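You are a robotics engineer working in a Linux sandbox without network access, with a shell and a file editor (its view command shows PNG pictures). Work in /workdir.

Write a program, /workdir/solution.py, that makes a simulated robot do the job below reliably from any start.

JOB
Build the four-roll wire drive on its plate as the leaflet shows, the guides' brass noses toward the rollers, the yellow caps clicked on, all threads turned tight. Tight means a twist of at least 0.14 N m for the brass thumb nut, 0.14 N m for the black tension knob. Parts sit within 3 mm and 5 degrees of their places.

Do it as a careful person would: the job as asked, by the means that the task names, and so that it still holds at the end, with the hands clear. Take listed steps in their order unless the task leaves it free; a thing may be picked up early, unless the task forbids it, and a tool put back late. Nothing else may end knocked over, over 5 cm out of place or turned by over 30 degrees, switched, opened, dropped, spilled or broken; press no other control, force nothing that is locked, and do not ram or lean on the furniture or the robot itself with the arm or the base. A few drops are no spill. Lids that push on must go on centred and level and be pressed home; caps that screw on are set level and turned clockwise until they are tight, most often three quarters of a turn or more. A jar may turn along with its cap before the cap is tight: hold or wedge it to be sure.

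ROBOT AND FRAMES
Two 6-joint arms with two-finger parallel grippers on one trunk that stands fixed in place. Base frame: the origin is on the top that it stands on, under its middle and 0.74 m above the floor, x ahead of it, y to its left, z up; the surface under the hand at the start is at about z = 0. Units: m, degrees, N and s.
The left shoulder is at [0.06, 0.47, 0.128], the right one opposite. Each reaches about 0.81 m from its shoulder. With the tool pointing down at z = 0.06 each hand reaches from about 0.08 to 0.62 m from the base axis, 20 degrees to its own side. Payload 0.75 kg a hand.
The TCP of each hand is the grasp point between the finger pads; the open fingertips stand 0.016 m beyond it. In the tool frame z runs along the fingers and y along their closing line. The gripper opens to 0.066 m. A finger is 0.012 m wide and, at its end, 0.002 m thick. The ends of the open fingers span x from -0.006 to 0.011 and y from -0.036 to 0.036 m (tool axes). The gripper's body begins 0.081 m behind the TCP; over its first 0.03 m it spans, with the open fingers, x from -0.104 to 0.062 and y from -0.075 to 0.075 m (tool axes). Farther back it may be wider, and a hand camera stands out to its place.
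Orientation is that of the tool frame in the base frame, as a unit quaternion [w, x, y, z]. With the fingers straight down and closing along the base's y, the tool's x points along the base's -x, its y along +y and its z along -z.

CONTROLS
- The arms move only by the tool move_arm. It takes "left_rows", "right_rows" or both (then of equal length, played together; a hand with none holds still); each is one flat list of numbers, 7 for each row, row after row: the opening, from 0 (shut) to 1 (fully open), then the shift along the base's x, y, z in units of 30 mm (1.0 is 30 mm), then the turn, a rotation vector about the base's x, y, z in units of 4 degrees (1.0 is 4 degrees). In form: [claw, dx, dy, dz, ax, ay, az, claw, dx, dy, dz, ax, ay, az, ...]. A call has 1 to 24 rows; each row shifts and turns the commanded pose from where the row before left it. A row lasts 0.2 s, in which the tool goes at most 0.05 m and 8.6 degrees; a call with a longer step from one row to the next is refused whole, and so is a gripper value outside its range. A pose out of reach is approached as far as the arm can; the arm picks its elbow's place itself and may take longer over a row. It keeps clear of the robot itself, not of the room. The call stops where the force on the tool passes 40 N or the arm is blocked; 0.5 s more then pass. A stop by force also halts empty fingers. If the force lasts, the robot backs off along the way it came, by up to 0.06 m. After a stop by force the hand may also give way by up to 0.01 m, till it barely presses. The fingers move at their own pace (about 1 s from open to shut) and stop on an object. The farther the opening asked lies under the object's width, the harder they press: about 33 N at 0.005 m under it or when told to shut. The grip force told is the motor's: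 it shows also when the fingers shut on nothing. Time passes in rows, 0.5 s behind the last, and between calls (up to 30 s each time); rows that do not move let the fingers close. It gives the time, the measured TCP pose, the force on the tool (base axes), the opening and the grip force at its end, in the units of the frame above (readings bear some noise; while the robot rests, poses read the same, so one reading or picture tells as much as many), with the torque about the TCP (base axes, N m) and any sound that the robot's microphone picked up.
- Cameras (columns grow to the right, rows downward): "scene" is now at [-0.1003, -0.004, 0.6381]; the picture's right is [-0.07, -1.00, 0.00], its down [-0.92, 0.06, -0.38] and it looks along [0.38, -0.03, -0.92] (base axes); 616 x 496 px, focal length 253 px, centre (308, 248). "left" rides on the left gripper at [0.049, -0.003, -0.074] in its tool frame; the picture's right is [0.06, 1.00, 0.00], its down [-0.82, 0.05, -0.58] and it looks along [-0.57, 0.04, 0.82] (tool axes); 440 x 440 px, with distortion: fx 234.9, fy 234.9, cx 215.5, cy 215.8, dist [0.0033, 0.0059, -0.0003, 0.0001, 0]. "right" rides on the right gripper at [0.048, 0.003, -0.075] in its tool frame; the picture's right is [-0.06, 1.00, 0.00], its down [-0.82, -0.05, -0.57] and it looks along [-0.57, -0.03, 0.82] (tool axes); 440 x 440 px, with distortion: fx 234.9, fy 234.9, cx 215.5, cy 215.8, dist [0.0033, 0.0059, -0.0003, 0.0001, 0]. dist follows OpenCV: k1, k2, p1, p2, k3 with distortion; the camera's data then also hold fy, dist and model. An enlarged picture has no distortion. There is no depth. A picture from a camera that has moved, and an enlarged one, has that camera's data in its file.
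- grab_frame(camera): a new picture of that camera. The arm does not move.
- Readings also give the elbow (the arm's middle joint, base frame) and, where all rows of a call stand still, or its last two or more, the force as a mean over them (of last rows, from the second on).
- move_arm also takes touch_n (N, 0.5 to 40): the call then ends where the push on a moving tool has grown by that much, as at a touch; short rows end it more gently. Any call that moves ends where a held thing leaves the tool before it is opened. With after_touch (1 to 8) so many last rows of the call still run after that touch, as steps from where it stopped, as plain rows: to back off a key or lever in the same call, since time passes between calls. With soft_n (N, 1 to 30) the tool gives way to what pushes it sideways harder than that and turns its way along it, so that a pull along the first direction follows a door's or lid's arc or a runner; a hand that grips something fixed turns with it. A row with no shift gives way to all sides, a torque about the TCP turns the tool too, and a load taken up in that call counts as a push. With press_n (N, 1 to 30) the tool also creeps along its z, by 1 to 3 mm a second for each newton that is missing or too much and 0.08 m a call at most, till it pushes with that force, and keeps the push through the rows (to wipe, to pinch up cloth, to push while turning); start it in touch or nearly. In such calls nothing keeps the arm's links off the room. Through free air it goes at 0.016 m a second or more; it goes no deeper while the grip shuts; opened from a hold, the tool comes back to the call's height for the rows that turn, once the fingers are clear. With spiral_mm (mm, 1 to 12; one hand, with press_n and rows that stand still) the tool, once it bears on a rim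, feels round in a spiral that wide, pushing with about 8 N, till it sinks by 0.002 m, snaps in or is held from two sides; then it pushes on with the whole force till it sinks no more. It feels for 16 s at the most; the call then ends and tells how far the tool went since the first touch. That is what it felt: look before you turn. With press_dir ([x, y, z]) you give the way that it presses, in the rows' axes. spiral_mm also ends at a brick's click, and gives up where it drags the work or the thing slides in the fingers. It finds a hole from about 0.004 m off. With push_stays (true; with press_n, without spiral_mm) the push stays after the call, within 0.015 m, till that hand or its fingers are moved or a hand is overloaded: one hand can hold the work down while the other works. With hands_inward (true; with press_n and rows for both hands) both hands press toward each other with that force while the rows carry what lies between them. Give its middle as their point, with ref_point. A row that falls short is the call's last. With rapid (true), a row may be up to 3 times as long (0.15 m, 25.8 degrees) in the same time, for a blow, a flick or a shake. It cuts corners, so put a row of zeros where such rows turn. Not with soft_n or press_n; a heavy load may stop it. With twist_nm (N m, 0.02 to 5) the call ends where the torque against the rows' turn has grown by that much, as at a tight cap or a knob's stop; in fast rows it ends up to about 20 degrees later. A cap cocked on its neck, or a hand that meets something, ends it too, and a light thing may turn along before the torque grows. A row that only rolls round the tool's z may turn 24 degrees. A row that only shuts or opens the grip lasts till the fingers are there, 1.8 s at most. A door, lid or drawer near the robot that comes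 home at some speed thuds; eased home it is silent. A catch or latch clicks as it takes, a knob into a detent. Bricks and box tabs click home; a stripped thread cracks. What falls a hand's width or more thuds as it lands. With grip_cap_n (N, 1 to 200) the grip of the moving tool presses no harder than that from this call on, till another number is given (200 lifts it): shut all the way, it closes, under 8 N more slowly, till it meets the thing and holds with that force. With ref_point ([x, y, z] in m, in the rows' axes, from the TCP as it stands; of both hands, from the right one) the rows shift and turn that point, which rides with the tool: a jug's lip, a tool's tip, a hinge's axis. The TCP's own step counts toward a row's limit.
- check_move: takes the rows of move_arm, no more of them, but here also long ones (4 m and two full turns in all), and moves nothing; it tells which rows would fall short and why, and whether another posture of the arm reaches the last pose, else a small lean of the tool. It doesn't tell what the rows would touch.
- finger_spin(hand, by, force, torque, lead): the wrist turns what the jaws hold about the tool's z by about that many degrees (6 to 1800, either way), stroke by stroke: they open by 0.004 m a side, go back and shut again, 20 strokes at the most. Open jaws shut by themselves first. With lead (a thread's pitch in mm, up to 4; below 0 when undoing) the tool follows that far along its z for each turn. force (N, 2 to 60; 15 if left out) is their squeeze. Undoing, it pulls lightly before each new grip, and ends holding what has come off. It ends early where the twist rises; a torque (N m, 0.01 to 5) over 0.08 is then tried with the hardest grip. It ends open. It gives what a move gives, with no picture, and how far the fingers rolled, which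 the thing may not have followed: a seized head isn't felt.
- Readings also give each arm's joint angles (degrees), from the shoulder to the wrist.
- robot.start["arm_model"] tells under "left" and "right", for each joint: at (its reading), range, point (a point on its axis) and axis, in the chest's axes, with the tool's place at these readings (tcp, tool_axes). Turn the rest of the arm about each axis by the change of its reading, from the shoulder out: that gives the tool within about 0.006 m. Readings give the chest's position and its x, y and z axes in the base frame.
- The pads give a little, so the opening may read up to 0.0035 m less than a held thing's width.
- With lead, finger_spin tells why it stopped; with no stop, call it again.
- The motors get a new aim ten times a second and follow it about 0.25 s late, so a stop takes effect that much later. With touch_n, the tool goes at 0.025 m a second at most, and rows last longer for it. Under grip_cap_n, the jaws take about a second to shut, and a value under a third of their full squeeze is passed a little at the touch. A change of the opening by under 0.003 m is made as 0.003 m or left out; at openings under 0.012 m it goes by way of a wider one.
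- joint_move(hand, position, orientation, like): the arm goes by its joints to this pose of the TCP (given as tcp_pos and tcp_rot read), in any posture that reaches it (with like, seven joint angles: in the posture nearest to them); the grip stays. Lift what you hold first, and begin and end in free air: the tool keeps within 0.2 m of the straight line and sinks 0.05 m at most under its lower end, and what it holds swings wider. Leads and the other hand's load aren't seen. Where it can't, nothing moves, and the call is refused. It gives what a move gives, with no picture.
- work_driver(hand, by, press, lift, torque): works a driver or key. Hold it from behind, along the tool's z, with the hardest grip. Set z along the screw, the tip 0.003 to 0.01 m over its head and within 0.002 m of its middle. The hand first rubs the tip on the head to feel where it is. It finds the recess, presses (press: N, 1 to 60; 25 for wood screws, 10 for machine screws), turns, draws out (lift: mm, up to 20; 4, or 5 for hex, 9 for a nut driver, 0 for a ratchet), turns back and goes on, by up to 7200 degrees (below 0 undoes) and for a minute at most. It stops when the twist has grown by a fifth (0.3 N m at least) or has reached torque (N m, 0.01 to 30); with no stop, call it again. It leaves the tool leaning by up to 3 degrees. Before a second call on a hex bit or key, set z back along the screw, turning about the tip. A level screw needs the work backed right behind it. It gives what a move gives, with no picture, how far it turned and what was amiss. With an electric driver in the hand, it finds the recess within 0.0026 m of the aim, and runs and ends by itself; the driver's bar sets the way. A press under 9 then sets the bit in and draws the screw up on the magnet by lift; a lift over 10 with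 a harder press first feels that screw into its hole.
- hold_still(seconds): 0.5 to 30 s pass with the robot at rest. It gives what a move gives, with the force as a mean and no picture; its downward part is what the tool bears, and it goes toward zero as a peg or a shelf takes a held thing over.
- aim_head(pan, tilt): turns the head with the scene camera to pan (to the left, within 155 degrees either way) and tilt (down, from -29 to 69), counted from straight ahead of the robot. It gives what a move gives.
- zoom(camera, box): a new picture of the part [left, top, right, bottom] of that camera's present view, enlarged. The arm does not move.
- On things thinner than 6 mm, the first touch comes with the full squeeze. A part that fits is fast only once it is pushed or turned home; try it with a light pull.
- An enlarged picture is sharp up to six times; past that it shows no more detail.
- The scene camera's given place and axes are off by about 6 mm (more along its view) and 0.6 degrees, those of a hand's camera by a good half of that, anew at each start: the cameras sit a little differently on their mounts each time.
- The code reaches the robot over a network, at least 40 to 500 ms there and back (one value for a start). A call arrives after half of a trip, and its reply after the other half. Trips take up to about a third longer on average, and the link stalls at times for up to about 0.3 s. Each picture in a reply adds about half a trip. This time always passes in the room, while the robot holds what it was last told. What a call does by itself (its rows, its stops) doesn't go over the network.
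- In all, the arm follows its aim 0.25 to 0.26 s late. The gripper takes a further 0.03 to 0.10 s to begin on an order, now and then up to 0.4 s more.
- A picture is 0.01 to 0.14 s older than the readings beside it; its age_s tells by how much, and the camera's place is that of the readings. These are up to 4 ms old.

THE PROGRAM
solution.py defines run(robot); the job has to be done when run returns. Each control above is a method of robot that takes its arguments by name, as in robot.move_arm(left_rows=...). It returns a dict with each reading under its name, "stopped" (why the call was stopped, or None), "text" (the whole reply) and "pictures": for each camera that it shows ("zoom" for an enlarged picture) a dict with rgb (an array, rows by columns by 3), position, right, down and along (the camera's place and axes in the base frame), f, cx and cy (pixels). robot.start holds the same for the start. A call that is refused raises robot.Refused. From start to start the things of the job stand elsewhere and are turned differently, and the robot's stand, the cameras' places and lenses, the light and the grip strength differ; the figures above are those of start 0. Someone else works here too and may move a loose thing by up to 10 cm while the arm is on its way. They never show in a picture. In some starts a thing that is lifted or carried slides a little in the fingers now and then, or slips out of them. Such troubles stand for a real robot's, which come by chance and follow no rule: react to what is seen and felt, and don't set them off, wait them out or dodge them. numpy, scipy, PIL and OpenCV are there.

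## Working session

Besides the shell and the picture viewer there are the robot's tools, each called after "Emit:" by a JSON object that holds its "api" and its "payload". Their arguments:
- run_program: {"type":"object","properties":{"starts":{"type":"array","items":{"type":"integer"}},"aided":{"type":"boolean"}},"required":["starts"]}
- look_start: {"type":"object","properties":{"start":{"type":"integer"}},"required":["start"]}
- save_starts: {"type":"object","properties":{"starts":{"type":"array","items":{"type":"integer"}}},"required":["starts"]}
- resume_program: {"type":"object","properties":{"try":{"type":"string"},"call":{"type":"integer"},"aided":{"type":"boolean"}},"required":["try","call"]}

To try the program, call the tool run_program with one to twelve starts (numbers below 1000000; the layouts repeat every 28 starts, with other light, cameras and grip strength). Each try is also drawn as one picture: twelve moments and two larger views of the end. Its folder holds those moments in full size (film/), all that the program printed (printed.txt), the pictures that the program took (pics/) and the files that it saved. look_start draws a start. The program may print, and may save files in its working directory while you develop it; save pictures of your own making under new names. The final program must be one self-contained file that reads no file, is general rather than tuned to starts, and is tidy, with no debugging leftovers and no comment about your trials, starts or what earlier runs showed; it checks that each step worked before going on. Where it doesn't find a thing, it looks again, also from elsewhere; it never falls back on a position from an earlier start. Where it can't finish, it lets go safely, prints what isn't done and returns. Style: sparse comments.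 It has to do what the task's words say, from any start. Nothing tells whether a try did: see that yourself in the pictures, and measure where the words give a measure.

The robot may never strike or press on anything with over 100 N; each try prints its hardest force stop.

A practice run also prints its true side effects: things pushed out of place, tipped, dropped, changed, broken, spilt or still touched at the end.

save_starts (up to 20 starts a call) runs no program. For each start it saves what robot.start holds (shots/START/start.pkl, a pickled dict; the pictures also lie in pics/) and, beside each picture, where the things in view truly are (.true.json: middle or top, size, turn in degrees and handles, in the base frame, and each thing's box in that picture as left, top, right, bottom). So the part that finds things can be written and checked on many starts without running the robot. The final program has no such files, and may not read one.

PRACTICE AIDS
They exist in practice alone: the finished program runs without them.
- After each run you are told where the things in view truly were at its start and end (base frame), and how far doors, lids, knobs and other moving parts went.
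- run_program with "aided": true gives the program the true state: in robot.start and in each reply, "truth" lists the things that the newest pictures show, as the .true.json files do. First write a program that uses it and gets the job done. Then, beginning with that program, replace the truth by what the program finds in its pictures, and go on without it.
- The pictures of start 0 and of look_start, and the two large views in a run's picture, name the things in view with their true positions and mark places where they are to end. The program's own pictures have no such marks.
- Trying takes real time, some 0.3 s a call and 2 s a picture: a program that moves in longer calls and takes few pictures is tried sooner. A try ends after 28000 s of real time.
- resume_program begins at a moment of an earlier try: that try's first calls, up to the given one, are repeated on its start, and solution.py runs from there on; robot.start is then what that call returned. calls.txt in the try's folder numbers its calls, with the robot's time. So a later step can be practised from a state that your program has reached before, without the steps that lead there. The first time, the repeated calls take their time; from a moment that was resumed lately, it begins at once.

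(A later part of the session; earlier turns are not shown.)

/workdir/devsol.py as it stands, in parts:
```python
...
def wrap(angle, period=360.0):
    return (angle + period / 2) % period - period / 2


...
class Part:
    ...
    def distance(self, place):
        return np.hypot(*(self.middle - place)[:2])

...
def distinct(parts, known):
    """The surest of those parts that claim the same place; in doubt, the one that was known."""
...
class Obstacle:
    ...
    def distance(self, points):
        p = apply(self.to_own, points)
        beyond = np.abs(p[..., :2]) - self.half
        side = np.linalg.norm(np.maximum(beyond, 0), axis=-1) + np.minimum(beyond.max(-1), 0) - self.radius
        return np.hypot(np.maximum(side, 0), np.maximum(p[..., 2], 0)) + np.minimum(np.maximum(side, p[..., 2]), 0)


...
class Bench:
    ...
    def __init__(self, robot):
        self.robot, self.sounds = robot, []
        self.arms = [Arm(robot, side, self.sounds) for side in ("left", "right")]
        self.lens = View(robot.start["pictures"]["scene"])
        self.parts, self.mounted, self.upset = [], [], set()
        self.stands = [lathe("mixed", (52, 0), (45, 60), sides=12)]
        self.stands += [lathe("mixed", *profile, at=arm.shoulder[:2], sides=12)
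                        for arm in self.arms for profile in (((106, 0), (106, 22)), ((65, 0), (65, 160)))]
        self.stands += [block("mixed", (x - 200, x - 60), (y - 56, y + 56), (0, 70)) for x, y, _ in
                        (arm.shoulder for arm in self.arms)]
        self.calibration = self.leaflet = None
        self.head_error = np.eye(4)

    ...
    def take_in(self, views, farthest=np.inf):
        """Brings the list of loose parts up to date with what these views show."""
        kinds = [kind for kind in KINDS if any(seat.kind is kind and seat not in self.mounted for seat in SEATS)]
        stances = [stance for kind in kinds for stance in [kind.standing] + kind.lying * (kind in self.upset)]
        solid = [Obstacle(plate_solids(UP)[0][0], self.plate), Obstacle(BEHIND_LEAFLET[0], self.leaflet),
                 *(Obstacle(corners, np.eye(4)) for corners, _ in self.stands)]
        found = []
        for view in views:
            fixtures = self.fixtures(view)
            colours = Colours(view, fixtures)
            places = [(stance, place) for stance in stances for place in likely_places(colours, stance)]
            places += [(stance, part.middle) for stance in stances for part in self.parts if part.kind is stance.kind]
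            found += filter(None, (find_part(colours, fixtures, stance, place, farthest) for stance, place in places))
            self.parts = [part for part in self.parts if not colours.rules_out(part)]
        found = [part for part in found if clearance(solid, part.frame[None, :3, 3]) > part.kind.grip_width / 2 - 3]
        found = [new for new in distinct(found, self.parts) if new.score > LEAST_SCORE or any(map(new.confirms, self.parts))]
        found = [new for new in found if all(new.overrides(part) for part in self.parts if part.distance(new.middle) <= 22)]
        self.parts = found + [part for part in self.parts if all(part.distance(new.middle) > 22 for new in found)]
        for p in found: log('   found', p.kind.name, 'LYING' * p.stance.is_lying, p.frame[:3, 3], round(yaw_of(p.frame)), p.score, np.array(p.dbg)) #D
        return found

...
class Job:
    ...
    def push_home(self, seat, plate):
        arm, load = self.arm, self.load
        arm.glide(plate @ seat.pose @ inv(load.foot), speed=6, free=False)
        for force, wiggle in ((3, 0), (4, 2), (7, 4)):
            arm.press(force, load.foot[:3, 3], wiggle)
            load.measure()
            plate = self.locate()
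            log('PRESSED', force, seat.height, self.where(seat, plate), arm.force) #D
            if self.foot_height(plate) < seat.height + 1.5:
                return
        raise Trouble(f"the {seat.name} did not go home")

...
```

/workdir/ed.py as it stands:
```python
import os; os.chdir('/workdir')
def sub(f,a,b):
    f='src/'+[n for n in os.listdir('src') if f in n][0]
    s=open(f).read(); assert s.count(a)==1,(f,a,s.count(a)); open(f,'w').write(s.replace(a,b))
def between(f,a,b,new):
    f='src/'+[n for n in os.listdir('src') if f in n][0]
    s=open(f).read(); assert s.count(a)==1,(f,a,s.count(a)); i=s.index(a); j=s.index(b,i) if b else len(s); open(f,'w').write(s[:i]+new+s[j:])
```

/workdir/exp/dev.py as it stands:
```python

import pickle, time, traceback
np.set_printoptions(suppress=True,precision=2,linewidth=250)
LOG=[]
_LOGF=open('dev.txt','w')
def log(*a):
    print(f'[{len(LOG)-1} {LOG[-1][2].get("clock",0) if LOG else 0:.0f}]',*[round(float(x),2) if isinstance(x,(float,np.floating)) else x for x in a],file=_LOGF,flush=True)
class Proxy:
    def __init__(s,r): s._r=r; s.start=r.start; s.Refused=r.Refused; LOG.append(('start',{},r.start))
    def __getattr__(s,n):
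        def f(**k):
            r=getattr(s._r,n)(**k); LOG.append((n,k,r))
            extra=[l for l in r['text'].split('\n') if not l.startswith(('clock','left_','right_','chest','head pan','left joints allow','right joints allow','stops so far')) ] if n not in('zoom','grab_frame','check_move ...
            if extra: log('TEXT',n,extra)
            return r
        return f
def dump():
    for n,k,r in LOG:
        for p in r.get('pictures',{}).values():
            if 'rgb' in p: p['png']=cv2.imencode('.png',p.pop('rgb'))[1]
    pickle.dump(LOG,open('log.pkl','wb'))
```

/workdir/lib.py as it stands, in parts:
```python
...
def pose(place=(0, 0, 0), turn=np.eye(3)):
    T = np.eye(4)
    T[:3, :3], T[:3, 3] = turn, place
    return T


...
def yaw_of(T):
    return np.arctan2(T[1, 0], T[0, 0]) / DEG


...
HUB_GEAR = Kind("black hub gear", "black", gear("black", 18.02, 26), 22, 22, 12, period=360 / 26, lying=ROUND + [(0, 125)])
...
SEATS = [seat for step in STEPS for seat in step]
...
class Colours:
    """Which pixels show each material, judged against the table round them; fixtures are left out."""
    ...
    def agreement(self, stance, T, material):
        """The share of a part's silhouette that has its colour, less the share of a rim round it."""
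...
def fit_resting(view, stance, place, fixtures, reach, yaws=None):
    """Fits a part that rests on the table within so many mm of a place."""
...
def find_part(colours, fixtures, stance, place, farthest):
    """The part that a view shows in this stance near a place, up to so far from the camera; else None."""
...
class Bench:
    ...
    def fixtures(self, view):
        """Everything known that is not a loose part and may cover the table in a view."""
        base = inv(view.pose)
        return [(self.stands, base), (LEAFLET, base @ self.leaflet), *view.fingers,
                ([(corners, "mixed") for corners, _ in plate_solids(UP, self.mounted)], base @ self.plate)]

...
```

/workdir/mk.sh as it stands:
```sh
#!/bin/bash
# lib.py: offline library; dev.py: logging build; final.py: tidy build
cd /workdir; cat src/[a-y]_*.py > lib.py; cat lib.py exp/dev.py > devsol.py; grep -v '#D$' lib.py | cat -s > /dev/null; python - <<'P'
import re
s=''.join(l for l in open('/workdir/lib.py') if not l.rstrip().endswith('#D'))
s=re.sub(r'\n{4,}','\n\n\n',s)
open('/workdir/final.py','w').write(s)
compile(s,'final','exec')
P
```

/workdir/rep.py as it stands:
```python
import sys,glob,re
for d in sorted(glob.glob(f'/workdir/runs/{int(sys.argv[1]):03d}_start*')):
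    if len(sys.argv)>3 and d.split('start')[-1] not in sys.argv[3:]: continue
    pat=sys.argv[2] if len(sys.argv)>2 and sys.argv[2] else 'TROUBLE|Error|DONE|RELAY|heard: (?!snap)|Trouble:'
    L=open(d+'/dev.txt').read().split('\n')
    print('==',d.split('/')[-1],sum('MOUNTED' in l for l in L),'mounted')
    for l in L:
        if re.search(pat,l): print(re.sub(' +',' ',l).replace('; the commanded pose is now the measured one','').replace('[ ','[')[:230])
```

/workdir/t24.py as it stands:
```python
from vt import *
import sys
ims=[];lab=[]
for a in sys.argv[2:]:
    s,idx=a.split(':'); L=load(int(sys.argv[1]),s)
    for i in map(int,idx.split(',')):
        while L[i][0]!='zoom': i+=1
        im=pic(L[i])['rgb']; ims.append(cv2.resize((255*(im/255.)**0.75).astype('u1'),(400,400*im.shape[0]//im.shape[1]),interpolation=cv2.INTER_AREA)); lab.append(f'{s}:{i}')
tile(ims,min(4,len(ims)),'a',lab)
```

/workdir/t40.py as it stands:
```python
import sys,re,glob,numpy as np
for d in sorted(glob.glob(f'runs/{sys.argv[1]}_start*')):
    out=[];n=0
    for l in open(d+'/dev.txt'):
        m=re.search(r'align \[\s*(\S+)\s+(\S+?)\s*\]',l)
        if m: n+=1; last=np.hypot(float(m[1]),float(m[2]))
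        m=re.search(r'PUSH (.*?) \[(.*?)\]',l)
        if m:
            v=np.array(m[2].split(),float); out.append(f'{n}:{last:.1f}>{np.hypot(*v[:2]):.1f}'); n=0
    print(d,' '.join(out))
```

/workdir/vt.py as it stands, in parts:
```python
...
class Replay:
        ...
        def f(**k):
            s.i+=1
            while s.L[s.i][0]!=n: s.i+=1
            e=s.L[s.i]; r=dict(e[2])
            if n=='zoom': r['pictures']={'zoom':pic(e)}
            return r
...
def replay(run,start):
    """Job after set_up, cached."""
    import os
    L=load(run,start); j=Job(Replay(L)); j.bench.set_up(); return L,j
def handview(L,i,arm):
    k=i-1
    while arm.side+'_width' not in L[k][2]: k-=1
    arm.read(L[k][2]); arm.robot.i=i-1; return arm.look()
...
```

```bash
cd /workdir && cat src/e_detect.py; python t24.py 31 49:184,187,192,195
```

```text
# ---------------------------------------------------------------- finding things in pictures

LEAST_SCORE = 0.48


def from_above(view, image, height, xs, ys):
    """A picture of the view laid out on a level plane, rows along x and columns along y."""
    x, y = np.meshgrid(xs, ys, indexing="ij")
    pixels = view.project(apply(inv(view.pose), np.dstack([x, y, np.full(x.shape, height)])))
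    return cv2.remap(image.astype(np.float32), pixels.astype(np.float32), None, cv2.INTER_LINEAR,
                     borderMode=cv2.BORDER_REPLICATE)


def spot_plate(view):
    """The plate's rough pose, by matching the pattern of its bars, tenons and washers."""
    def detail(image):
        image = np.log(image + 20)
        return image - cv2.GaussianBlur(image, (0, 0), 8)

    xs, ys = np.arange(0, 640, 2.0), np.arange(-420, 420, 2.0)
    image = detail(from_above(view, view.smooth, PLATE_HEIGHT + 3, xs, ys))
    marks = [(corners, MATERIALS[m][0]) for corners, m in plate_solids(UP) if m in ("black", "brass")]
    matches = []
    for yaw in range(-180, 180, 4):
        pattern = np.full((140, 140, 3), MATERIALS["plate"][0], np.float32)
        for corners, colour in marks:
            cells = apply(upright((140, 140, 0), yaw), corners)[:, 1::-1] / 2
            cv2.fillConvexPoly(pattern, cv2.convexHull(np.round(cells * 8).astype(np.int32)), colour, shift=3)
        _, score, _, (j, i) = cv2.minMaxLoc(cv2.matchTemplate(image, detail(pattern), cv2.TM_CCORR))
        matches.append((score, xs[i] + 140, ys[j] + 140, yaw))
    _, x, y, yaw = max(matches)
    return upright((x, y, PLATE_HEIGHT), yaw)


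def spot_leaflet(view, plate):
    """The leaflet's pose, from the long bright edge of its foot behind the plate."""
    xs, ys = plate[0, 3] + np.arange(190, 420, 2.0), np.arange(-480, 480, 2.0)
    grey = np.log(from_above(view, view.smooth.mean(2), 0, xs, ys) + 20)
    rise = np.clip(np.gradient(grey, axis=0), -0.02, 0.08)
    matches = []
    for yaw in np.arange(-10, 10.1, 0.5):
        edge = np.zeros((41, 211), np.float32)
        slant = round(105 * np.sin(yaw * DEG))
        cv2.line(edge, (0, 20 + slant), (210, 20 - slant), 1.0)
        _, score, _, (j, i) = cv2.minMaxLoc(cv2.matchTemplate(rise, edge, cv2.TM_CCORR))
        matches.append((score, xs[i + 20], ys[j + 105], yaw))
    _, x, y, yaw = max(matches)
    return upright((x, y, 0), yaw) @ pose(turn=rot([0, LEAFLET_LEAN * DEG, 0]))


class Colours:
    """Which pixels show each material, judged against the table round them; fixtures are left out."""

    def __init__(self, view, fixtures):
        self.view = view
        hidden = (paint(view, fixtures)[0] > 0).astype(np.uint8)
        rays = (np.dstack(np.meshgrid(*map(np.arange, view.size))) - view.centre) / view.f
        hidden[rays @ view.pose[2, :2] + view.pose[2, 2] > -0.15] = 1
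        hidden[[0, -1]] = hidden[:, [0, -1]] = 1
        self.open = cv2.dilate(hidden, np.ones((3, 3))) == 0
        small, usable = view.smooth[::4, ::4] + 1, self.open[::4, ::4]
        grey = small.mean(2)
        table = np.median(small[usable & (grey >= np.percentile(grey[usable], 25))], axis=0)
        for blur, least, most in ((25, 0.55, 1.6), (12, 0.7, 1.2), (6, 0.75, 1.12)):
            ratio = small / table
            bare = usable & (ratio.min(2) > least) & (ratio.max(2) < most) & (np.ptp(ratio, axis=2) < 0.15)
            weight = np.dstack([bare] * 3).astype(np.float32)
            table = ((cv2.GaussianBlur(small * weight, (0, 0), blur) + 0.01 * table)
                     / (cv2.GaussianBlur(weight, (0, 0), blur) + 0.01))
        r, g, b = np.moveaxis((view.smooth + 1) / cv2.resize(table, tuple(view.size)), 2, 0)
        golden = (r > 1.03 * g) & (r < 1.5 * g) & (r > 0.3)
        self.masks = {name: mask & self.open for name, mask in {
            "black": np.maximum(np.maximum(r, g), b) < 0.6 - 1.5 * np.maximum(abs(r - b) - 0.08, 0),
            "cream": (r > 1.09 * b) & (r < 1.5 * b) & (g > 1.03 * b) & (g > 0.42),
            "white": (b > 1.2) & (r < 1.1 * b),
            "red": (r > 1.45 * g) & (b > 0.78 * g) & (r > 0.5),
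            "orange": (r > 1.55 * g) & (b < 0.78 * g) & (r > 0.4),
            "green": (g > 1.25 * r) & (g > 1.12 * b) & (g > 0.35),
            "blue": (b > 1.3 * r) & (b > 1.08 * g) & (b > 0.4),
            "yellow": golden & (g > 2.2 * b),
            "brass": golden & (g > 1.35 * b) & (g < 3.8 * b),
        }.items()}

    def silhouette(self, stance, T, material):
        solids = stance.seen(T)
        return np.array([False] + [own == material for _, own in solids])[paint(self.view, [(solids, T)])[0]]

    def agreement(self, stance, T, material):
        """The share of a part's silhouette that has its colour, less the share of a rim round it."""
        inside = self.silhouette(stance, T, material)
        rim = cv2.dilate(inside.astype(np.uint8), None, iterations=int(3 * self.view.f / T[2, 3]) + 1) > inside
        mask, shown = self.masks[material], (inside & self.open).sum()
        if shown < max(0.25 * inside.sum(), 30):
            return 0.0
        return mask[inside].sum() / shown - mask[rim].sum() / ((rim & self.open).sum() + 1)

    def share_coloured(self, stance, T, material):
        shown = self.silhouette(stance, T, material) & self.open
        return self.masks[material][shown].sum() / (shown.sum() + 1)

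    def share_shown(self, stance, T):
        corners = self.view.project(apply(T, np.concatenate([corners for corners, _ in stance.solids])))
        inside = self.silhouette(stance, T, stance.kind.material)
        return self.view.contains(corners).mean() * (inside & self.open).sum() / (inside.sum() + 1)

    def rules_out(self, part):
        """Whether the place of a part shows clearly and has nothing of its colours."""
        T = inv(self.view.pose) @ part.frame
        if not 50 < T[2, 3] < 2.0 * self.view.f or self.share_shown(part.stance, T) < 0.7:
            return False
        return all(self.share_coloured(part.stance, T, material) < 0.1 for material in part.kind.colours)

    def nose_evidence(self, stance, T):
        """Positive where brass shows at the place of a guide's nose, negative where it should and does not."""
        return (self.masks["brass"][self.silhouette(stance, T, "brass") & self.open] - 0.2).sum()

    def shows_bore(self, stance, T):
        """Whether the middle of a part's upper face is darker than the rest of it."""
        rings = np.array([lathe("face", (radius, stance.height))[0] for radius in (2, 7)])
        middle, rest = self.view.sample(self.view.project(apply(T, rings))).mean((1, 2))
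        log('   bore', middle / rest, T[2, 3]) #D
        return middle < 0.72 * rest


class Part:
    """A loose part in an upright frame on the table, with how sure the look was that placed it."""

    def __init__(self, stance, frame, score=0.8):
        self.stance, self.kind, self.score = stance, stance.kind, score
        self.frame = upright(frame[:3, 3], yaw_of(frame) if stance.period else 0)
        self.pose = self.frame @ stance.rest
        self.middle = frame[:3, 3] + UP * stance.height / 2

    def distance(self, place):
        return np.hypot(*(self.middle - place)[:2])

    def confirms(self, known):
        return self.stance is known.stance and self.distance(known.middle) < 8

    def overrides(self, known):
        return self.score > known.score - (0.3 if self.kind is known.kind else 0.05)


def fit_resting(view, stance, place, fixtures, reach, yaws=None):
    """Fits a part that rests on the table within so many mm of a place."""
    eye, yaws = view.pose[:3, 3], yaws or np.arange(0, stance.period or 1, 15)
    for reach in (reach, 2.0):
        guesses = [inv(view.pose) @ upright((*place[:2], 0), yaw) for yaw in yaws]
        scale = view.f / max(guesses[0][2, 3], 40)
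        swept = [sweep(view, stance.seen(T), [T], reach * scale, max(1.0, scale), before=fixtures) for T in guesses]
        T = view.pose @ max(swept, key=lambda result: result[1])[0]
        ray = apply(T, UP * stance.height / 2) - eye
        place, yaws = T[:3, 3] - ray * T[2, 3] / ray[2], [yaw_of(T)]
    T = inv(view.pose) @ upright(place, yaws[0])
    return Fit(view, stance.seen(T), T, [5, 5, 0.8, 0.2, 0.2, 10], (max(3, 2 * scale), 2.5, 2), before=fixtures, spacing=2.0)


def likely_places(colours, stance):
    """The places on the table where a part's colour gathers."""
    xs, ys, material = np.arange(-45, 720, 3.0), np.arange(-600, 630, 3.0), stance.kind.material
    height = stance.height * (1.0 if material in ("white", "red", "green") else 0.5)
    density = cv2.GaussianBlur(from_above(colours.view, colours.masks[material], height, xs, ys), (0, 0), 3.6)
    peaks = (density > 0.15) & (density < 0.995) & (density == cv2.dilate(density, np.ones((9, 9))))
    return [(xs[i], ys[j], height) for i, j in np.argwhere(peaks)]


def find_part(colours, fixtures, stance, place, farthest):
    """The part that a view shows in this stance near a place, up to so far from the camera; else None."""
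    view, kind = colours.view, stance.kind
    seen_at = apply(inv(view.pose), place)
    if not view.contains(view.project(seen_at), 4) or seen_at[2] < 50 or np.linalg.norm(seen_at) > farthest:
        return None
    fit = fit_resting(view, stance, place, fixtures, 10)
    if stance.period == 360:
        T = view.pose @ fit.T
        reverse = fit_resting(view, stance, T[:3, 3], fixtures, 3, [yaw_of(T) + 180])
        fit = max(fit, reverse, key=lambda fit: colours.nose_evidence(stance, fit.T) if kind.is_guide else fit.support)
    T = fit.T
    if fit.support < 0.35 or abs((view.pose @ T)[2, 3]) > 7 or T[2, 3] < 40:
        return None
    agreement = max(colours.agreement(stance, T, material) for material in kind.colours)
    score = (2 * agreement + fit.support) / 3 * (0.6 + 0.4 * colours.share_shown(stance, T))
    nose_shows = kind is MIDDLE_GUIDE or kind.is_guide and stance.is_lying
    if nose_shows and colours.nose_evidence(stance, T) <= 0:
        score *= 0.6 if T[2, 3] < 200 else 0.95
    if kind is CAP and (stance.period or colours.shows_bore(stance, T) != stance.is_lying):
        score *= 0.85
    if kind in GEARS and stance.is_lying:
        score *= 0.95
    if agreement < 0.3 or score < 0.75 * LEAST_SCORE:
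        return None
    part = Part(stance, view.pose @ T, score); part.dbg = (agreement, fit.support, colours.share_coloured(stance, T, "brass")); return part #D
    return Part(stance, view.pose @ T, score)


def distinct(parts, known):
    """The surest of those parts that claim the same place; in doubt, the one that was known."""
    kept = []
    for part in sorted(parts, key=lambda part: -part.score - 0.05 * any(map(part.confirms, known))):
        if all(part.distance(other.middle) > 20 for other in kept):
            kept.append(part)
    return kept
```

View /workdir/v/a.png

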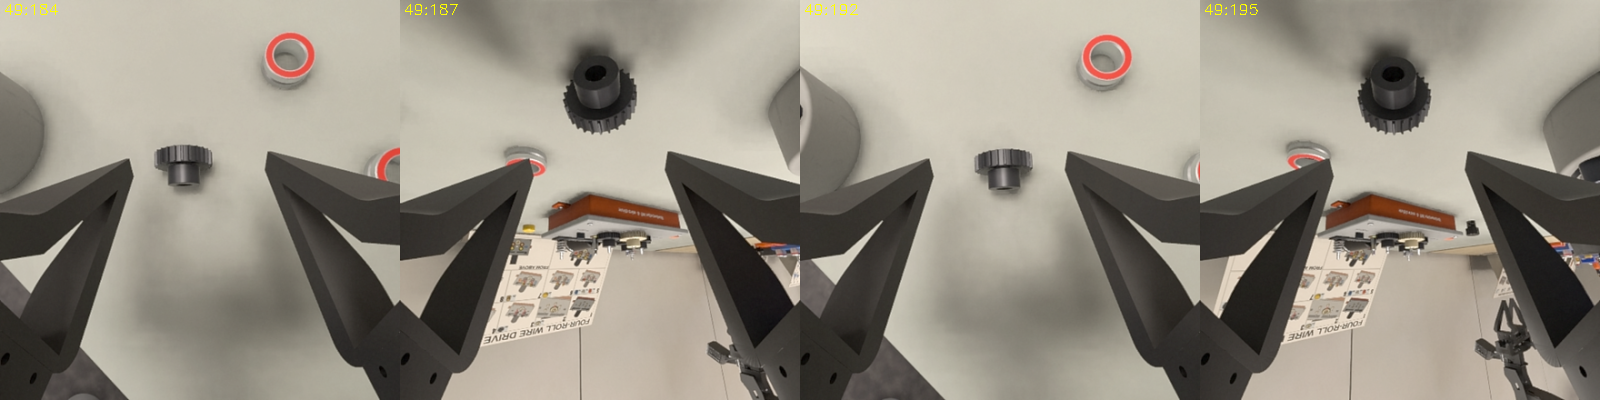

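```bash
cd /workdir && cat > t58.py <<'P'
from vt import *
L,j=replay(31,49); b=j.bench; arm=b.arms[1]; b.mounted=SEATS[:4]
for i in (184,187,189,192,195,197,199,201,204):
    v=handview(L,i,arm); fx=b.fixtures(v); c=Colours(v,fx); o=[]
    for st in (HUB_GEAR.lying[0],HUB_GEAR.lying[2]):
        p=find_part(c,fx,st,np.array([85,-141.5,19]),230)
        o.append(p and (round(float(p.score),2),round(yaw_of(p.frame)),np.round(p.dbg[:2],2).tolist()))
    st=HUB_GEAR.lying[0]; f=fit_resting(v,st,np.array([85,-141.5,0]),fx,3,[44.]); a=c.agreement(st,f.T,'black')
    print(i,o,'known',round(f.support,2),round(a,2),round((2*a+f.support)/3*.95,2),round(yaw_of(v.pose@f.T)))
P
python t58.py
```

```text
184 [(0.68, 43, [0.7, 0.74]), (0.71, 38, [0.77, 0.68])] known 0.72 0.7 0.67 43
187 [(0.63, 43, [0.69, 0.6]), (0.6, -96, [0.72, 0.45])] known 0.62 0.69 0.63 43
189 [(0.67, 44, [0.71, 0.69]), (0.59, -180, [0.71, 0.44])] known 0.67 0.71 0.66 44
192 [(0.68, 43, [0.72, 0.71]), (0.76, 45, [0.79, 0.82])] known 0.71 0.72 0.68 43
195 [(0.63, 46, [0.7, 0.59]), (0.64, -104, [0.77, 0.49])] known 0.6 0.7 0.63 46
197 [(0.7, 43, [0.74, 0.74]), (0.63, -166, [0.8, 0.4])] known 0.74 0.74 0.7 43
199 [(0.69, 45, [0.73, 0.71]), (0.68, -114, [0.82, 0.51])] known 0.72 0.73 0.69 45
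201 [(0.77, 43, [0.83, 0.78]), (0.63, 44, [0.67, 0.66])] known 0.78 0.83 0.77 43
204 [(0.67, 43, [0.71, 0.7]), (0.73, 45, [0.79, 0.73])] known 0.68 0.72 0.67 43
```

```bash
cd /workdir && python - <<'P'
from ed import *
sub('detect','''        return self.stance is known.stance and self.distance(known.middle) < 8
''','''        is_turned = self.stance.is_lying and abs(wrap(yaw_of(self.frame) - yaw_of(known.frame))) > 25
        return self.stance is known.stance and self.distance(known.middle) < 8 and not is_turned
''')
sub('detect','''def distinct(parts, known):
    """The surest of those parts that claim the same place; in doubt, the one that was known."""
    kept = []
    for part in sorted(parts, key=lambda part: -part.score - 0.05 * any(map(part.confirms, known))):''','''def distinct(parts, *earlier):
    """The surest of those parts that claim the same place; in doubt, the one that is in the earlier lists too."""
    kept = []
    for part in sorted(parts, key=lambda part: -part.score - sum(0.05 * any(map(part.confirms, known)) for known in earlier)):''')
sub('bench',"self.parts, self.mounted, self.upset = [], [], set()","self.parts, self.maybe_lying, self.mounted, self.upset = [], [], [], set()")
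sub('bench','''        found = [new for new in distinct(found, self.parts) if new.score''','''        found, self.maybe_lying = distinct(found, self.parts, self.maybe_lying), [new for new in found if new.stance.is_lying]
        found = [new for new in found if new.score''')
sub('job',"for force, wiggle in ((3, 0), (4, 2), (7, 4)):","for force, wiggle, slack in ((3, 0, 1.5), (4, 2, 1.5), (7, 4, 2.4)):")
sub('job',"seat.height + 1.5:\n                return\n        raise","seat.height + slack:\n                return\n        raise")
P
./mk.sh && cp devsol.py solution.py
```

```text
(no output)
```

Emit:
{"api": "run_program", "payload": {"starts": [24,43,29,30,31,32,33,34]}}

```text
start 24: the program ran to its end; ended at 1540 s after 844 calls; force stops 0; side effects: none; picture: runs/032_start24/film.png
truly, at the start (base frame, m): cream drive gear middle [0.345, 0.208, 0.011], turned 31.0 degrees; black hub gear middle [0.057, 0.328, 0.011], turned -167.0 degrees; red feed roller middle [0.402, -0.276, 0.006], turned -168.0 degrees; black hub gear middle [0.124, 0.236, 0.011], turned 45.0 degrees; red feed roller middle [0.322, -0.438, 0.006], turned 167.0 degrees; black hub gear middle [0.174, -0.01, 0.011], turned -132.0 degrees; green pressure roller middle [0.4, -0.198, 0.006], turned 59.0 degrees; black hub gear middle [0.155, 0.058, 0.011], turned -57.0 degrees; green pressure roller middle [0.212, -0.417, 0.006], turned 39.0 degrees; blue inlet guide middle [0.215, 0.257, 0.016], turned 90.0 degrees; white middle guide middle [0.371, 0.068, 0.016], turned -14.0 degrees; orange outlet guide middle [0.338, 0.325, 0.016], turned -76.0 degrees; brass thumb nut middle [0.214, -0.318, 0.015], turned 1.0 degrees; brass thumb nut middle [0.096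, -0.262, 0.015], turned -77.0 degrees; yellow axle cap middle [0.484, -0.435, 0.007], turned -138.0 degrees; yellow axle cap middle [0.356, -0.373, 0.007], turned 17.0 degrees
truly, at the end (base frame, m): cream drive gear middle [0.228, -0.08, 0.055], turned 0.0 degrees; black hub gear middle [0.284, -0.042, 0.055], turned -46.0 degrees; red feed roller middle [0.246, -0.042, 0.06], turned -169.0 degrees; black hub gear middle [0.246, -0.118, 0.055], turned 75.0 degrees; red feed roller middle [0.246, -0.118, 0.06], turned -45.0 degrees; black hub gear middle [0.284, -0.118, 0.055], turned -103.0 degrees; green pressure roller middle [0.284, -0.042, 0.06], turned 76.0 degrees; black hub gear middle [0.246, -0.042, 0.055], turned -117.0 degrees; green pressure roller middle [0.284, -0.118, 0.06], turned 53.0 degrees; blue inlet guide middle [0.265, -0.004, 0.058], turned -90.0 degrees; white middle guide middle [0.265, -0.08, 0.058], turned -90.0 degrees; orange outlet guide middle [0.265, -0.155, 0.058], turned -90.0 degrees; brass thumb nut middle [0.246, -0.118, 0.081], turned 18.0 degrees; brass thumb nut middle [0.246, -0.042, 0.081], turned -90.0 degrees; yellow axle cap middle [0.284, -0.042, 0.073], turned -79.0 degrees; yellow axle cap middle [0.284, -0.118, 0.073], turned 72.0 degrees
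The wire drive is built.

start 43: the program ran to its end; ended at 1489 s after 805 calls; force stops 0; side effects: none; picture: runs/032_start43/film.png
truly, at the start (base frame, m): cream drive gear middle [0.399, 0.107, 0.011], turned 95.0 degrees; black hub gear middle [0.178, 0.182, 0.011], turned 28.0 degrees; red feed roller middle [0.04, 0.132, 0.006], turned -52.0 degrees; black hub gear middle [0.248, 0.201, 0.011], turned -106.0 degrees; red feed roller middle [0.123, -0.282, 0.006], turned 21.0 degrees; black hub gear middle [0.201, 0.323, 0.011], turned 39.0 degrees; green pressure roller middle [0.329, -0.08, 0.006], turned -169.0 degrees; black hub gear middle [0.036, 0.27, 0.011], turned 11.0 degrees; green pressure roller middle [0.308, -0.342, 0.006], turned -94.0 degrees; blue inlet guide middle [0.036, 0.345, 0.016], turned 125.0 degrees; white middle guide middle [0.391, 0.229, 0.016], turned -125.0 degrees; orange outlet guide middle [0.259, 0.435, 0.016], turned 102.0 degrees; brass thumb nut middle [0.065, -0.192, 0.015], turned 47.0 degrees; brass thumb nut middle [0.419, -0.078, 0.015], turned 27.0 degrees; yellow axle cap middle [0.362, -0.33, 0.007], turned -151.0 degrees; yellow axle cap middle [0.211, -0.162, 0.007], turned -111.0 degrees
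truly, at the end (base frame, m): cream drive gear middle [0.178, 0.02, 0.055], turned 95.0 degrees; black hub gear middle [0.196, -0.018, 0.055], turned 57.0 degrees; red feed roller middle [0.196, -0.018, 0.06], turned -37.0 degrees; black hub gear middle [0.196, 0.058, 0.055], turned -137.0 degrees; red feed roller middle [0.196, 0.058, 0.06], turned -24.0 degrees; black hub gear middle [0.234, 0.058, 0.055], turned 54.0 degrees; green pressure roller middle [0.234, 0.058, 0.06], turned 72.0 degrees; black hub gear middle [0.234, -0.018, 0.055], turned 83.0 degrees; green pressure roller middle [0.233, -0.019, 0.06], turned -94.0 degrees; blue inlet guide middle [0.215, 0.096, 0.058], turned -89.0 degrees; white middle guide middle [0.215, 0.02, 0.058], turned -90.0 degrees; orange outlet guide middle [0.215, -0.055, 0.058], turned -90.0 degrees; brass thumb nut middle [0.196, 0.058, 0.081], turned 6.0 degrees; brass thumb nut middle [0.196, -0.018, 0.081], turned 26.0 degrees; yellow axle cap middle [0.234, 0.058, 0.073], turned -107.0 degrees; yellow axle cap middle [0.234, -0.018, 0.073], turned -82.0 degrees
The wire drive is built.

start 29: the program ran to its end; ended at 1473 s after 822 calls; force stops 0; side effects: none; picture: runs/032_start29/film.png
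truly, at the start (base frame, m): cream drive gear middle [0.122, 0.124, 0.011], turned -84.0 degrees; black hub gear middle [0.39, 0.281, 0.011], turned 113.0 degrees; red feed roller middle [0.45, -0.25, 0.006], turned -172.0 degrees; black hub gear middle [0.292, 0.393, 0.011], turned -112.0 degrees; red feed roller middle [0.367, -0.079, 0.006], turned -2.0 degrees; black hub gear middle [0.472, 0.232, 0.011], turned 90.0 degrees; green pressure roller middle [0.45, 0.179, 0.006], turned 2.0 degrees; black hub gear middle [0.37, 0.447, 0.011], turned -28.0 degrees; green pressure roller middle [0.203, -0.053, 0.006], turned 151.0 degrees; blue inlet guide middle [0.308, 0.468, 0.016], turned -148.0 degrees; white middle guide middle [0.112, 0.319, 0.016], turned 113.0 degrees; orange outlet guide middle [0.237, 0.562, 0.016], turned -15.0 degrees; brass thumb nut middle [0.404, -0.169, 0.015], turned 90.0 degrees; brass thumb nut middle [0.447, -0.063, 0.015], turned -62.0 degrees; yellow axle cap middle [0.201, -0.111, 0.007], turned 82.0 degrees; yellow axle cap middle [0.28, -0.037, 0.007], turned -51.0 degrees
truly, at the end (base frame, m): cream drive gear middle [0.278, 0.12, 0.055], turned -70.0 degrees; black hub gear middle [0.296, 0.082, 0.055], turned 114.0 degrees; red feed roller middle [0.296, 0.082, 0.06], turned -142.0 degrees; black hub gear middle [0.334, 0.158, 0.055], turned -128.0 degrees; red feed roller middle [0.296, 0.158, 0.06], turned 44.0 degrees; black hub gear middle [0.334, 0.082, 0.055], turned 121.0 degrees; green pressure roller middle [0.334, 0.082, 0.06], turned 76.0 degrees; black hub gear middle [0.296, 0.158, 0.055], turned -117.0 degrees; green pressure roller middle [0.334, 0.158, 0.06], turned -164.0 degrees; blue inlet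 guide middle [0.315, 0.195, 0.058], turned -90.0 degrees; white middle guide middle [0.315, 0.12, 0.058], turned 90.0 degrees; orange outlet guide middle [0.315, 0.044, 0.058], turned -90.0 degrees; brass thumb nut middle [0.296, 0.158, 0.081], turned 167.0 degrees; brass thumb nut middle [0.296, 0.082, 0.081], turned 17.0 degrees; yellow axle cap middle [0.334, 0.082, 0.073], turned 97.0 degrees; yellow axle cap middle [0.334, 0.158, 0.073], turned -21.0 degrees
The wire drive is built.

start 30: the program ran to its end; ended at 1352 s after 806 calls; force stops 0; side effects: none; picture: runs/032_start30/film.png
truly, at the start (base frame, m): cream drive gear middle [0.055, 0.101, 0.011], turned 160.0 degrees; black hub gear middle [0.127, 0.054, 0.011], turned 20.0 degrees; red feed roller middle [0.337, -0.361, 0.006], turned 28.0 degrees; black hub gear middle [0.471, 0.331, 0.011], turned -88.0 degrees; red feed roller middle [0.084, -0.076, 0.006], turned 56.0 degrees; black hub gear middle [0.414, 0.186, 0.011], turned -168.0 degrees; green pressure roller middle [0.311, -0.137, 0.006], turned 65.0 degrees; black hub gear middle [0.13, 0.295, 0.011], turned 177.0 degrees; green pressure roller middle [0.218, -0.285, 0.006], turned 77.0 degrees; blue inlet guide middle [0.286, 0.185, 0.016], turned -121.0 degrees; white middle guide middle [0.135, 0.135, 0.016], turned -108.0 degrees; orange outlet guide middle [0.207, 0.459, 0.016], turned 136.0 degrees; brass thumb nut middle [0.292, -0.232, 0.015], turned -94.0 degrees; brass thumb nut middle [-0.012, -0.183, 0.015], turned 104.0 degrees; yellow axle cap middle [0.416, -0.327, 0.007], turned -129.0 degrees; yellow axle cap middle [0.227, -0.218, 0.007], turned -76.0 degrees
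truly, at the end (base frame, m): cream drive gear middle [0.178, 0.02, 0.055], turned 131.0 degrees; black hub gear middle [0.234, -0.018, 0.055], turned 46.0 degrees; red feed roller middle [0.197, 0.059, 0.06], turned 44.0 degrees; black hub gear middle [0.196, 0.058, 0.055], turned -164.0 degrees; red feed roller middle [0.197, -0.018, 0.06], turned 116.0 degrees; black hub gear middle [0.196, -0.018, 0.055], turned -137.0 degrees; green pressure roller middle [0.234, -0.018, 0.06], turned -10.0 degrees; black hub gear middle [0.234, 0.058, 0.055], turned -138.0 degrees; green pressure roller middle [0.234, 0.058, 0.06], turned 63.0 degrees; blue inlet guide middle [0.215, 0.096, 0.058], turned -90.0 degrees; white middle guide middle [0.215, 0.02, 0.058], turned -90.0 degrees; orange outlet guide middle [0.215, -0.055, 0.058], turned -90.0 degrees; brass thumb nut middle [0.196, -0.018, 0.081], turned -64.0 degrees; brass thumb nut middle [0.196, 0.058, 0.081], turned 74.0 degrees; yellow axle cap middle [0.234, 0.058, 0.073], turned -38.0 degrees; yellow axle cap middle [0.234, -0.018, 0.073], turned -60.0 degrees
The wire drive is built.

start 31: the program ran to its end; ended at 1469 s after 777 calls; force stops 0; side effects: none; picture: runs/032_start31/film.png
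truly, at the start (base frame, m): cream drive gear middle [0.226, 0.314, 0.011], turned 77.0 degrees; black hub gear middle [0.16, 0.033, 0.011], turned -80.0 degrees; red feed roller middle [0.065, -0.306, 0.006], turned -117.0 degrees; black hub gear middle [0.394, 0.085, 0.011], turned -167.0 degrees; red feed roller middle [0.167, -0.373, 0.006], turned 144.0 degrees; black hub gear middle [0.327, 0.237, 0.011], turned 73.0 degrees; green pressure roller middle [0.061, -0.204, 0.006], turned 20.0 degrees; black hub gear middle [0.243, 0.504, 0.011], turned -4.0 degrees; green pressure roller middle [0.264, -0.16, 0.006], turned -161.0 degrees; blue inlet guide middle [0.152, 0.189, 0.016], turned 144.0 degrees; white middle guide middle [0.283, 0.345, 0.016], turned -109.0 degrees; orange outlet guide middle [0.171, 0.282, 0.016], turned -72.0 degrees; brass thumb nut middle [0.454, -0.293, 0.015], turned 14.0 degrees; brass thumb nut middle [0.238, -0.273, 0.015], turned -144.0 degrees; yellow axle cap middle [0.45, 0.13, 0.007], turned 43.0 degrees; yellow axle cap middle [0.168, -0.126, 0.007], turned -73.0 degrees
truly, at the end (base frame, m): cream drive gear middle [0.228, 0.02, 0.055], turned 44.0 degrees; black hub gear middle [0.284, -0.018, 0.055], turned -47.0 degrees; red feed roller middle [0.247, 0.058, 0.06], turned -176.0 degrees; black hub gear middle [0.246, -0.018, 0.055], turned -120.0 degrees; red feed roller middle [0.246, -0.018, 0.06], turned -109.0 degrees; black hub gear middle [0.246, 0.058, 0.055], turned 32.0 degrees; green pressure roller middle [0.284, -0.018, 0.06], turned -41.0 degrees; black hub gear middle [0.284, 0.058, 0.055], turned -47.0 degrees; green pressure roller middle [0.284, 0.058, 0.06], turned 169.0 degrees; blue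 inlet guide middle [0.265, 0.095, 0.058], turned -90.0 degrees; white middle guide middle [0.265, 0.02, 0.058], turned -90.0 degrees; orange outlet guide middle [0.265, -0.055, 0.058], turned -90.0 degrees; brass thumb nut middle [0.246, 0.058, 0.081], turned 94.0 degrees; brass thumb nut middle [0.246, -0.018, 0.081], turned -126.0 degrees; yellow axle cap middle [0.284, 0.058, 0.073], turned 74.0 degrees; yellow axle cap middle [0.284, -0.018, 0.073], turned -103.0 degrees
The wire drive is built.

start 32: the program ran to its end; ended at 1453 s after 785 calls; force stops 0; side effects: none; picture: runs/032_start32/film.png
truly, at the start (base frame, m): cream drive gear middle [0.345, 0.153, 0.011], turned 24.0 degrees; black hub gear middle [0.151, 0.064, 0.011], turned -77.0 degrees; red feed roller middle [0.273, -0.418, 0.006], turned -169.0 degrees; black hub gear middle [0.34, 0.323, 0.011], turned -173.0 degrees; red feed roller middle [0.382, -0.43, 0.006], turned 174.0 degrees; black hub gear middle [0.204, 0.18, 0.011], turned 109.0 degrees; green pressure roller middle [0.29, -0.29, 0.006], turned -179.0 degrees; black hub gear middle [0.12, 0.328, 0.011], turned 20.0 degrees; green pressure roller middle [0.166, -0.011, 0.006], turned 47.0 degrees; blue inlet guide middle [0.502, 0.16, 0.016], turned -113.0 degrees; white middle guide middle [0.285, 0.217, 0.016], turned 150.0 degrees; orange outlet guide middle [0.187, 0.348, 0.016], turned 41.0 degrees; brass thumb nut middle [0.539, -0.233, 0.015], turned 133.0 degrees; brass thumb nut middle [0.325, -0.361, 0.015], turned 21.0 degrees; yellow axle cap middle [0.187, -0.208, 0.007], turned -74.0 degrees; yellow axle cap middle [0.232, -0.257, 0.007], turned -77.0 degrees
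truly, at the end (base frame, m): cream drive gear middle [0.278, -0.03, 0.055], turned 9.0 degrees; black hub gear middle [0.296, 0.008, 0.055], turned -106.0 degrees; red feed roller middle [0.297, -0.068, 0.06], turned 127.0 degrees; black hub gear middle [0.334, 0.008, 0.055], turned -172.0 degrees; red feed roller middle [0.296, 0.008, 0.06], turned -158.0 degrees; black hub gear middle [0.296, -0.068, 0.055], turned 107.0 degrees; green pressure roller middle [0.334, -0.068, 0.06], turned 166.0 degrees; black hub gear middle [0.334, -0.068, 0.055], turned -146.0 degrees; green pressure roller middle [0.334, 0.008, 0.06], turned 106.0 degrees; blue inlet guide middle [0.315, 0.045, 0.058], turned -90.0 degrees; white middle guide middle [0.315, -0.03, 0.058], turned 91.0 degrees; orange outlet guide middle [0.315, -0.105, 0.058], turned -90.0 degrees; brass thumb nut middle [0.296, -0.068, 0.081], turned -149.0 degrees; brass thumb nut middle [0.296, 0.008, 0.081], turned 80.0 degrees; yellow axle cap middle [0.334, 0.008, 0.074], turned -74.0 degrees; yellow axle cap middle [0.334, -0.068, 0.073], turned -62.0 degrees
The wire drive is built.

start 33: the program ran to its end; ended at 1173 s after 745 calls; force stops 0; side effects: none; picture: runs/032_start33/film.png
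truly, at the start (base frame, m): cream drive gear middle [0.125, 0.114, 0.011], turned -102.0 degrees; black hub gear middle [0.416, 0.295, 0.011], turned -123.0 degrees; red feed roller middle [0.41, -0.14, 0.006], turned -151.0 degrees; black hub gear middle [0.241, 0.216, 0.011], turned -80.0 degrees; red feed roller middle [0.456, -0.031, 0.006], turned 19.0 degrees; black hub gear middle [0.429, 0.396, 0.011], turned 145.0 degrees; green pressure roller middle [0.291, -0.164, 0.006], turned 121.0 degrees; black hub gear middle [0.341, 0.156, 0.011], turned 121.0 degrees; green pressure roller middle [0.174, -0.02, 0.006], turned 159.0 degrees; blue inlet guide middle [0.027, 0.093, 0.016], turned -153.0 degrees; white middle guide middle [0.103, 0.303, 0.016], turned -1.0 degrees; orange outlet guide middle [0.12, 0.209, 0.016], turned -9.0 degrees; brass thumb nut middle [0.304, -0.384, 0.015], turned -164.0 degrees; brass thumb nut middle [0.209, -0.146, 0.015], turned 115.0 degrees; yellow axle cap middle [0.32, -0.265, 0.007], turned 86.0 degrees; yellow axle cap middle [0.35, -0.383, 0.007], turned 0.0 degrees
truly, at the end (base frame, m): cream drive gear middle [0.228, 0.02, 0.055], turned -117.0 degrees; black hub gear middle [0.284, -0.018, 0.055], turned -92.0 degrees; red feed roller middle [0.246, 0.058, 0.06], turned -166.0 degrees; black hub gear middle [0.246, -0.018, 0.055], turned -62.0 degrees; red feed roller middle [0.246, -0.017, 0.06], turned 79.0 degrees; black hub gear middle [0.246, 0.058, 0.055], turned 55.0 degrees; green pressure roller middle [0.283, 0.058, 0.06], turned 106.0 degrees; black hub gear middle [0.284, 0.058, 0.055], turned -164.0 degrees; green pressure roller middle [0.284, -0.018, 0.06], turned -170.0 degrees; blue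 inlet guide middle [0.265, 0.095, 0.058], turned -90.0 degrees; white middle guide middle [0.265, 0.02, 0.058], turned 90.0 degrees; orange outlet guide middle [0.265, -0.055, 0.058], turned -90.0 degrees; brass thumb nut middle [0.246, -0.018, 0.081], turned -117.0 degrees; brass thumb nut middle [0.246, 0.058, 0.081], turned 134.0 degrees; yellow axle cap middle [0.284, -0.018, 0.073], turned 117.0 degrees; yellow axle cap middle [0.284, 0.058, 0.074], turned 46.0 degrees
The wire drive is built.

start 34: the program ran to its end; ended at 1120 s after 758 calls; force stops 0; side effects: none; picture: runs/032_start34/film.png
truly, at the start (base frame, m): cream drive gear middle [0.214, 0.033, 0.011], turned 57.0 degrees; black hub gear middle [0.262, 0.35, 0.011], turned -8.0 degrees; red feed roller middle [0.451, -0.114, 0.006], turned -121.0 degrees; black hub gear middle [0.168, 0.122, 0.011], turned 119.0 degrees; red feed roller middle [0.219, -0.476, 0.006], turned -32.0 degrees; black hub gear middle [0.516, 0.214, 0.011], turned 71.0 degrees; green pressure roller middle [0.383, -0.221, 0.006], turned -59.0 degrees; black hub gear middle [0.408, 0.131, 0.011], turned 34.0 degrees; green pressure roller middle [0.435, -0.307, 0.006], turned -96.0 degrees; blue inlet guide middle [0.23, 0.181, 0.016], turned -40.0 degrees; white middle guide middle [0.384, 0.353, 0.016], turned 99.0 degrees; orange outlet guide middle [0.415, 0.208, 0.016], turned -178.0 degrees; brass thumb nut middle [0.063, -0.125, 0.015], turned 27.0 degrees; brass thumb nut middle [0.503, -0.215, 0.015], turned -153.0 degrees; yellow axle cap middle [0.219, -0.155, 0.007], turned 96.0 degrees; yellow axle cap middle [0.219, -0.106, 0.007], turned -30.0 degrees
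truly, at the end (base frame, m): cream drive gear middle [0.278, -0.03, 0.055], turned -3.0 degrees; black hub gear middle [0.334, 0.008, 0.055], turned -10.0 degrees; red feed roller middle [0.296, -0.068, 0.06], turned 120.0 degrees; black hub gear middle [0.334, -0.068, 0.055], turned 76.0 degrees; red feed roller middle [0.296, 0.008, 0.06], turned -2.0 degrees; black hub gear middle [0.296, -0.068, 0.055], turned 42.0 degrees; green pressure roller middle [0.333, -0.068, 0.06], turned -73.0 degrees; black hub gear middle [0.296, 0.008, 0.055], turned -27.0 degrees; green pressure roller middle [0.333, 0.007, 0.06], turned -101.0 degrees; blue inlet guide middle [0.315, 0.046, 0.058], turned -90.0 degrees; white middle guide middle [0.315, -0.03, 0.058], turned 90.0 degrees; orange outlet guide middle [0.315, -0.106, 0.058], turned -90.0 degrees; brass thumb nut middle [0.296, -0.068, 0.081], turned 26.0 degrees; brass thumb nut middle [0.296, 0.008, 0.081], turned -167.0 degrees; yellow axle cap middle [0.334, 0.008, 0.074], turned 108.0 degrees; yellow axle cap middle [0.334, -0.068, 0.073], turned 31.0 degrees
The wire drive is built.
```

```bash
cd /workdir && cp -r src src_032 && python rep.py 32 'TROUBLE|Error|UNSEEN|REFUSED|CLICK (22|27)' 24 43 29 30 31 32 33 34 | cut -c1-190 | head -70; grep -h TWISTS runs/032_*/dev.txt | awk 'NF>14' | cut -c1-150; python t40.py 032 | cut -c1-220; grep -h 'gripped 3[34]' runs/032_*/dev.txt | head
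```

```text
== 032_start24 18 mounted
[132 244] TROUBLE black hub gear (front right) the black hub gear (front right) could not be lined up
[304 516] TROUBLE green pressure roller (rear left) the right arm did not get there: stopped in row 5 (right hand): the held thing left the tool
[318 545] TROUBLE green pressure roller (rear left) the right arm did not get there: stopped in row 6 (right hand): the held thing left the tool
== 032_start29 18 mounted
== 032_start30 18 mounted
[379 583] TROUBLE orange outlet guide (right) the left arm did not get there: out of reach
[414 0] TROUBLE orange outlet guide (right) the orange outlet guide (right) did not stay in its place
== 032_start31 18 mounted
== 032_start32 18 mounted
[209 386] TROUBLE red feed roller (front right) the right arm did not get there: stopped in row 6 (right hand): the held thing left the tool
[225 416] TROUBLE red feed roller (front right) the right arm did not get there: stopped in row 6 (right hand): the held thing left the tool
== 032_start33 18 mounted
== 032_start34 18 mounted
== 032_start43 18 mounted
[674 1168] TWISTS [0.18 0.22 0.16 0.2  0.22 0.24 0.29] [ 1.  -2.5  4.3] 22.6
runs/032_start24 7:0.4>0.3 5:0.5>0.2 12:0.4>0.7 10:0.6>0.2 5:0.3>0.3 8:0.6>0.2 6:0.5>0.6 2:0.1>0.2 4:0.2>0.6 9:0.6>0.6 2:0.4>0.4 5:0.5>1.1 5:0.2>0.4 2:0.5>0.5 4:0.4>0.5 2:0.5>0.5 5:0.4>1.0 4:0.4>1.2
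runs/032_start29 3:0.5>0.3 9:0.4>0.3 2:0.3>0.2 3:0.3>1.2 7:0.7>0.2 4:0.4>0.3 4:0.4>0.5 3:0.5>0.7 7:0.7>0.5 5:0.2>0.3 4:0.5>1.0 6:0.4>1.3 3:0.5>0.1 6:0.6>1.1 3:0.5>0.3 4:0.3>0.2 2:0.3>0.9 2:0.1>0.7
runs/032_start30 4:0.4>0.3 3:0.3>0.2 4:0.6>0.3 2:0.1>0.5 5:0.5>0.4 3:0.4>0.4 3:0.3>0.2 7:0.3>0.4 4:0.4>0.7 5:0.4>0.4 5:0.4>0.2 5:0.2>0.6 3:0.3>0.5 3:0.5>0.2 5:0.3>0.3 3:0.4>0.3 1:0.1>0.8 7:0.4>1.1
runs/032_start31 8:1.0>0.5 2:0.4>0.5 5:0.5>0.6 4:0.5>0.1 4:0.4>0.3 7:0.7>0.5 4:0.6>0.4 7:0.8>0.4 4:0.5>0.2 2:0.5>1.1 4:0.4>1.5 5:0.5>0.5 6:0.4>0.5 3:0.2>0.0 3:0.3>0.6 7:0.7>0.8 6:0.2>1.4 4:0.4>1.0
runs/032_start32 2:0.3>0.3 4:0.4>0.0 2:0.5>0.3 3:0.4>0.3 7:0.2>0.4 3:0.4>1.7 4:0.2>0.5 2:0.5>0.6 6:0.3>0.2 3:0.3>0.8 5:0.3>0.6 4:0.5>0.7 4:0.5>0.3 2:0.5>0.4 6:0.6>0.3 8:0.3>0.4 5:0.5>0.7 2:0.2>0.8
runs/032_start33 4:0.4>0.5 3:0.5>0.2 6:0.7>0.1 4:0.4>0.3 4:0.1>0.5 3:0.2>0.6 2:0.4>0.3 5:0.5>0.4 9:0.9>0.2 4:0.4>0.7 2:0.3>0.2 3:0.5>0.5 5:0.4>0.3 3:0.5>0.4 4:0.5>0.4 4:0.3>0.6 2:0.3>0.6 3:0.5>1.2
runs/032_start34 2:0.3>0.4 3:0.3>0.5 2:0.1>0.0 4:0.4>0.4 5:0.2>0.3 2:0.3>0.5 2:0.2>0.7 4:0.6>0.4 3:0.4>0.7 5:0.7>1.2 3:0.1>0.4 7:0.5>1.1 5:0.5>1.1 2:0.4>0.2 5:0.3>0.6 4:0.2>0.3 6:0.5>1.0 2:0.4>1.2
runs/032_start43 8:0.2>0.1 3:0.3>0.0 6:0.5>0.1 5:0.6>0.3 5:0.4>0.2 2:0.1>0.3 3:0.4>0.3 4:0.0>0.5 3:0.2>0.5 3:0.4>1.8 3:0.2>0.3 4:0.5>0.8 4:0.2>0.7 3:0.5>0.1 3:0.5>0.4 3:0.5>0.6 3:0.2>0.9 2:0.4>0.9
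[332 575] gripped 34.9 26.7
[192 324] gripped 34.8 30.6
[259 432] gripped 34.8 30.4
[288 476] gripped 34.8 30.3
[191 311] gripped 34.8 33.6
[271 501] gripped 34.7 30.4
[182 279] gripped 34.7 31.4
[261 358] gripped 34.9 26.4
```

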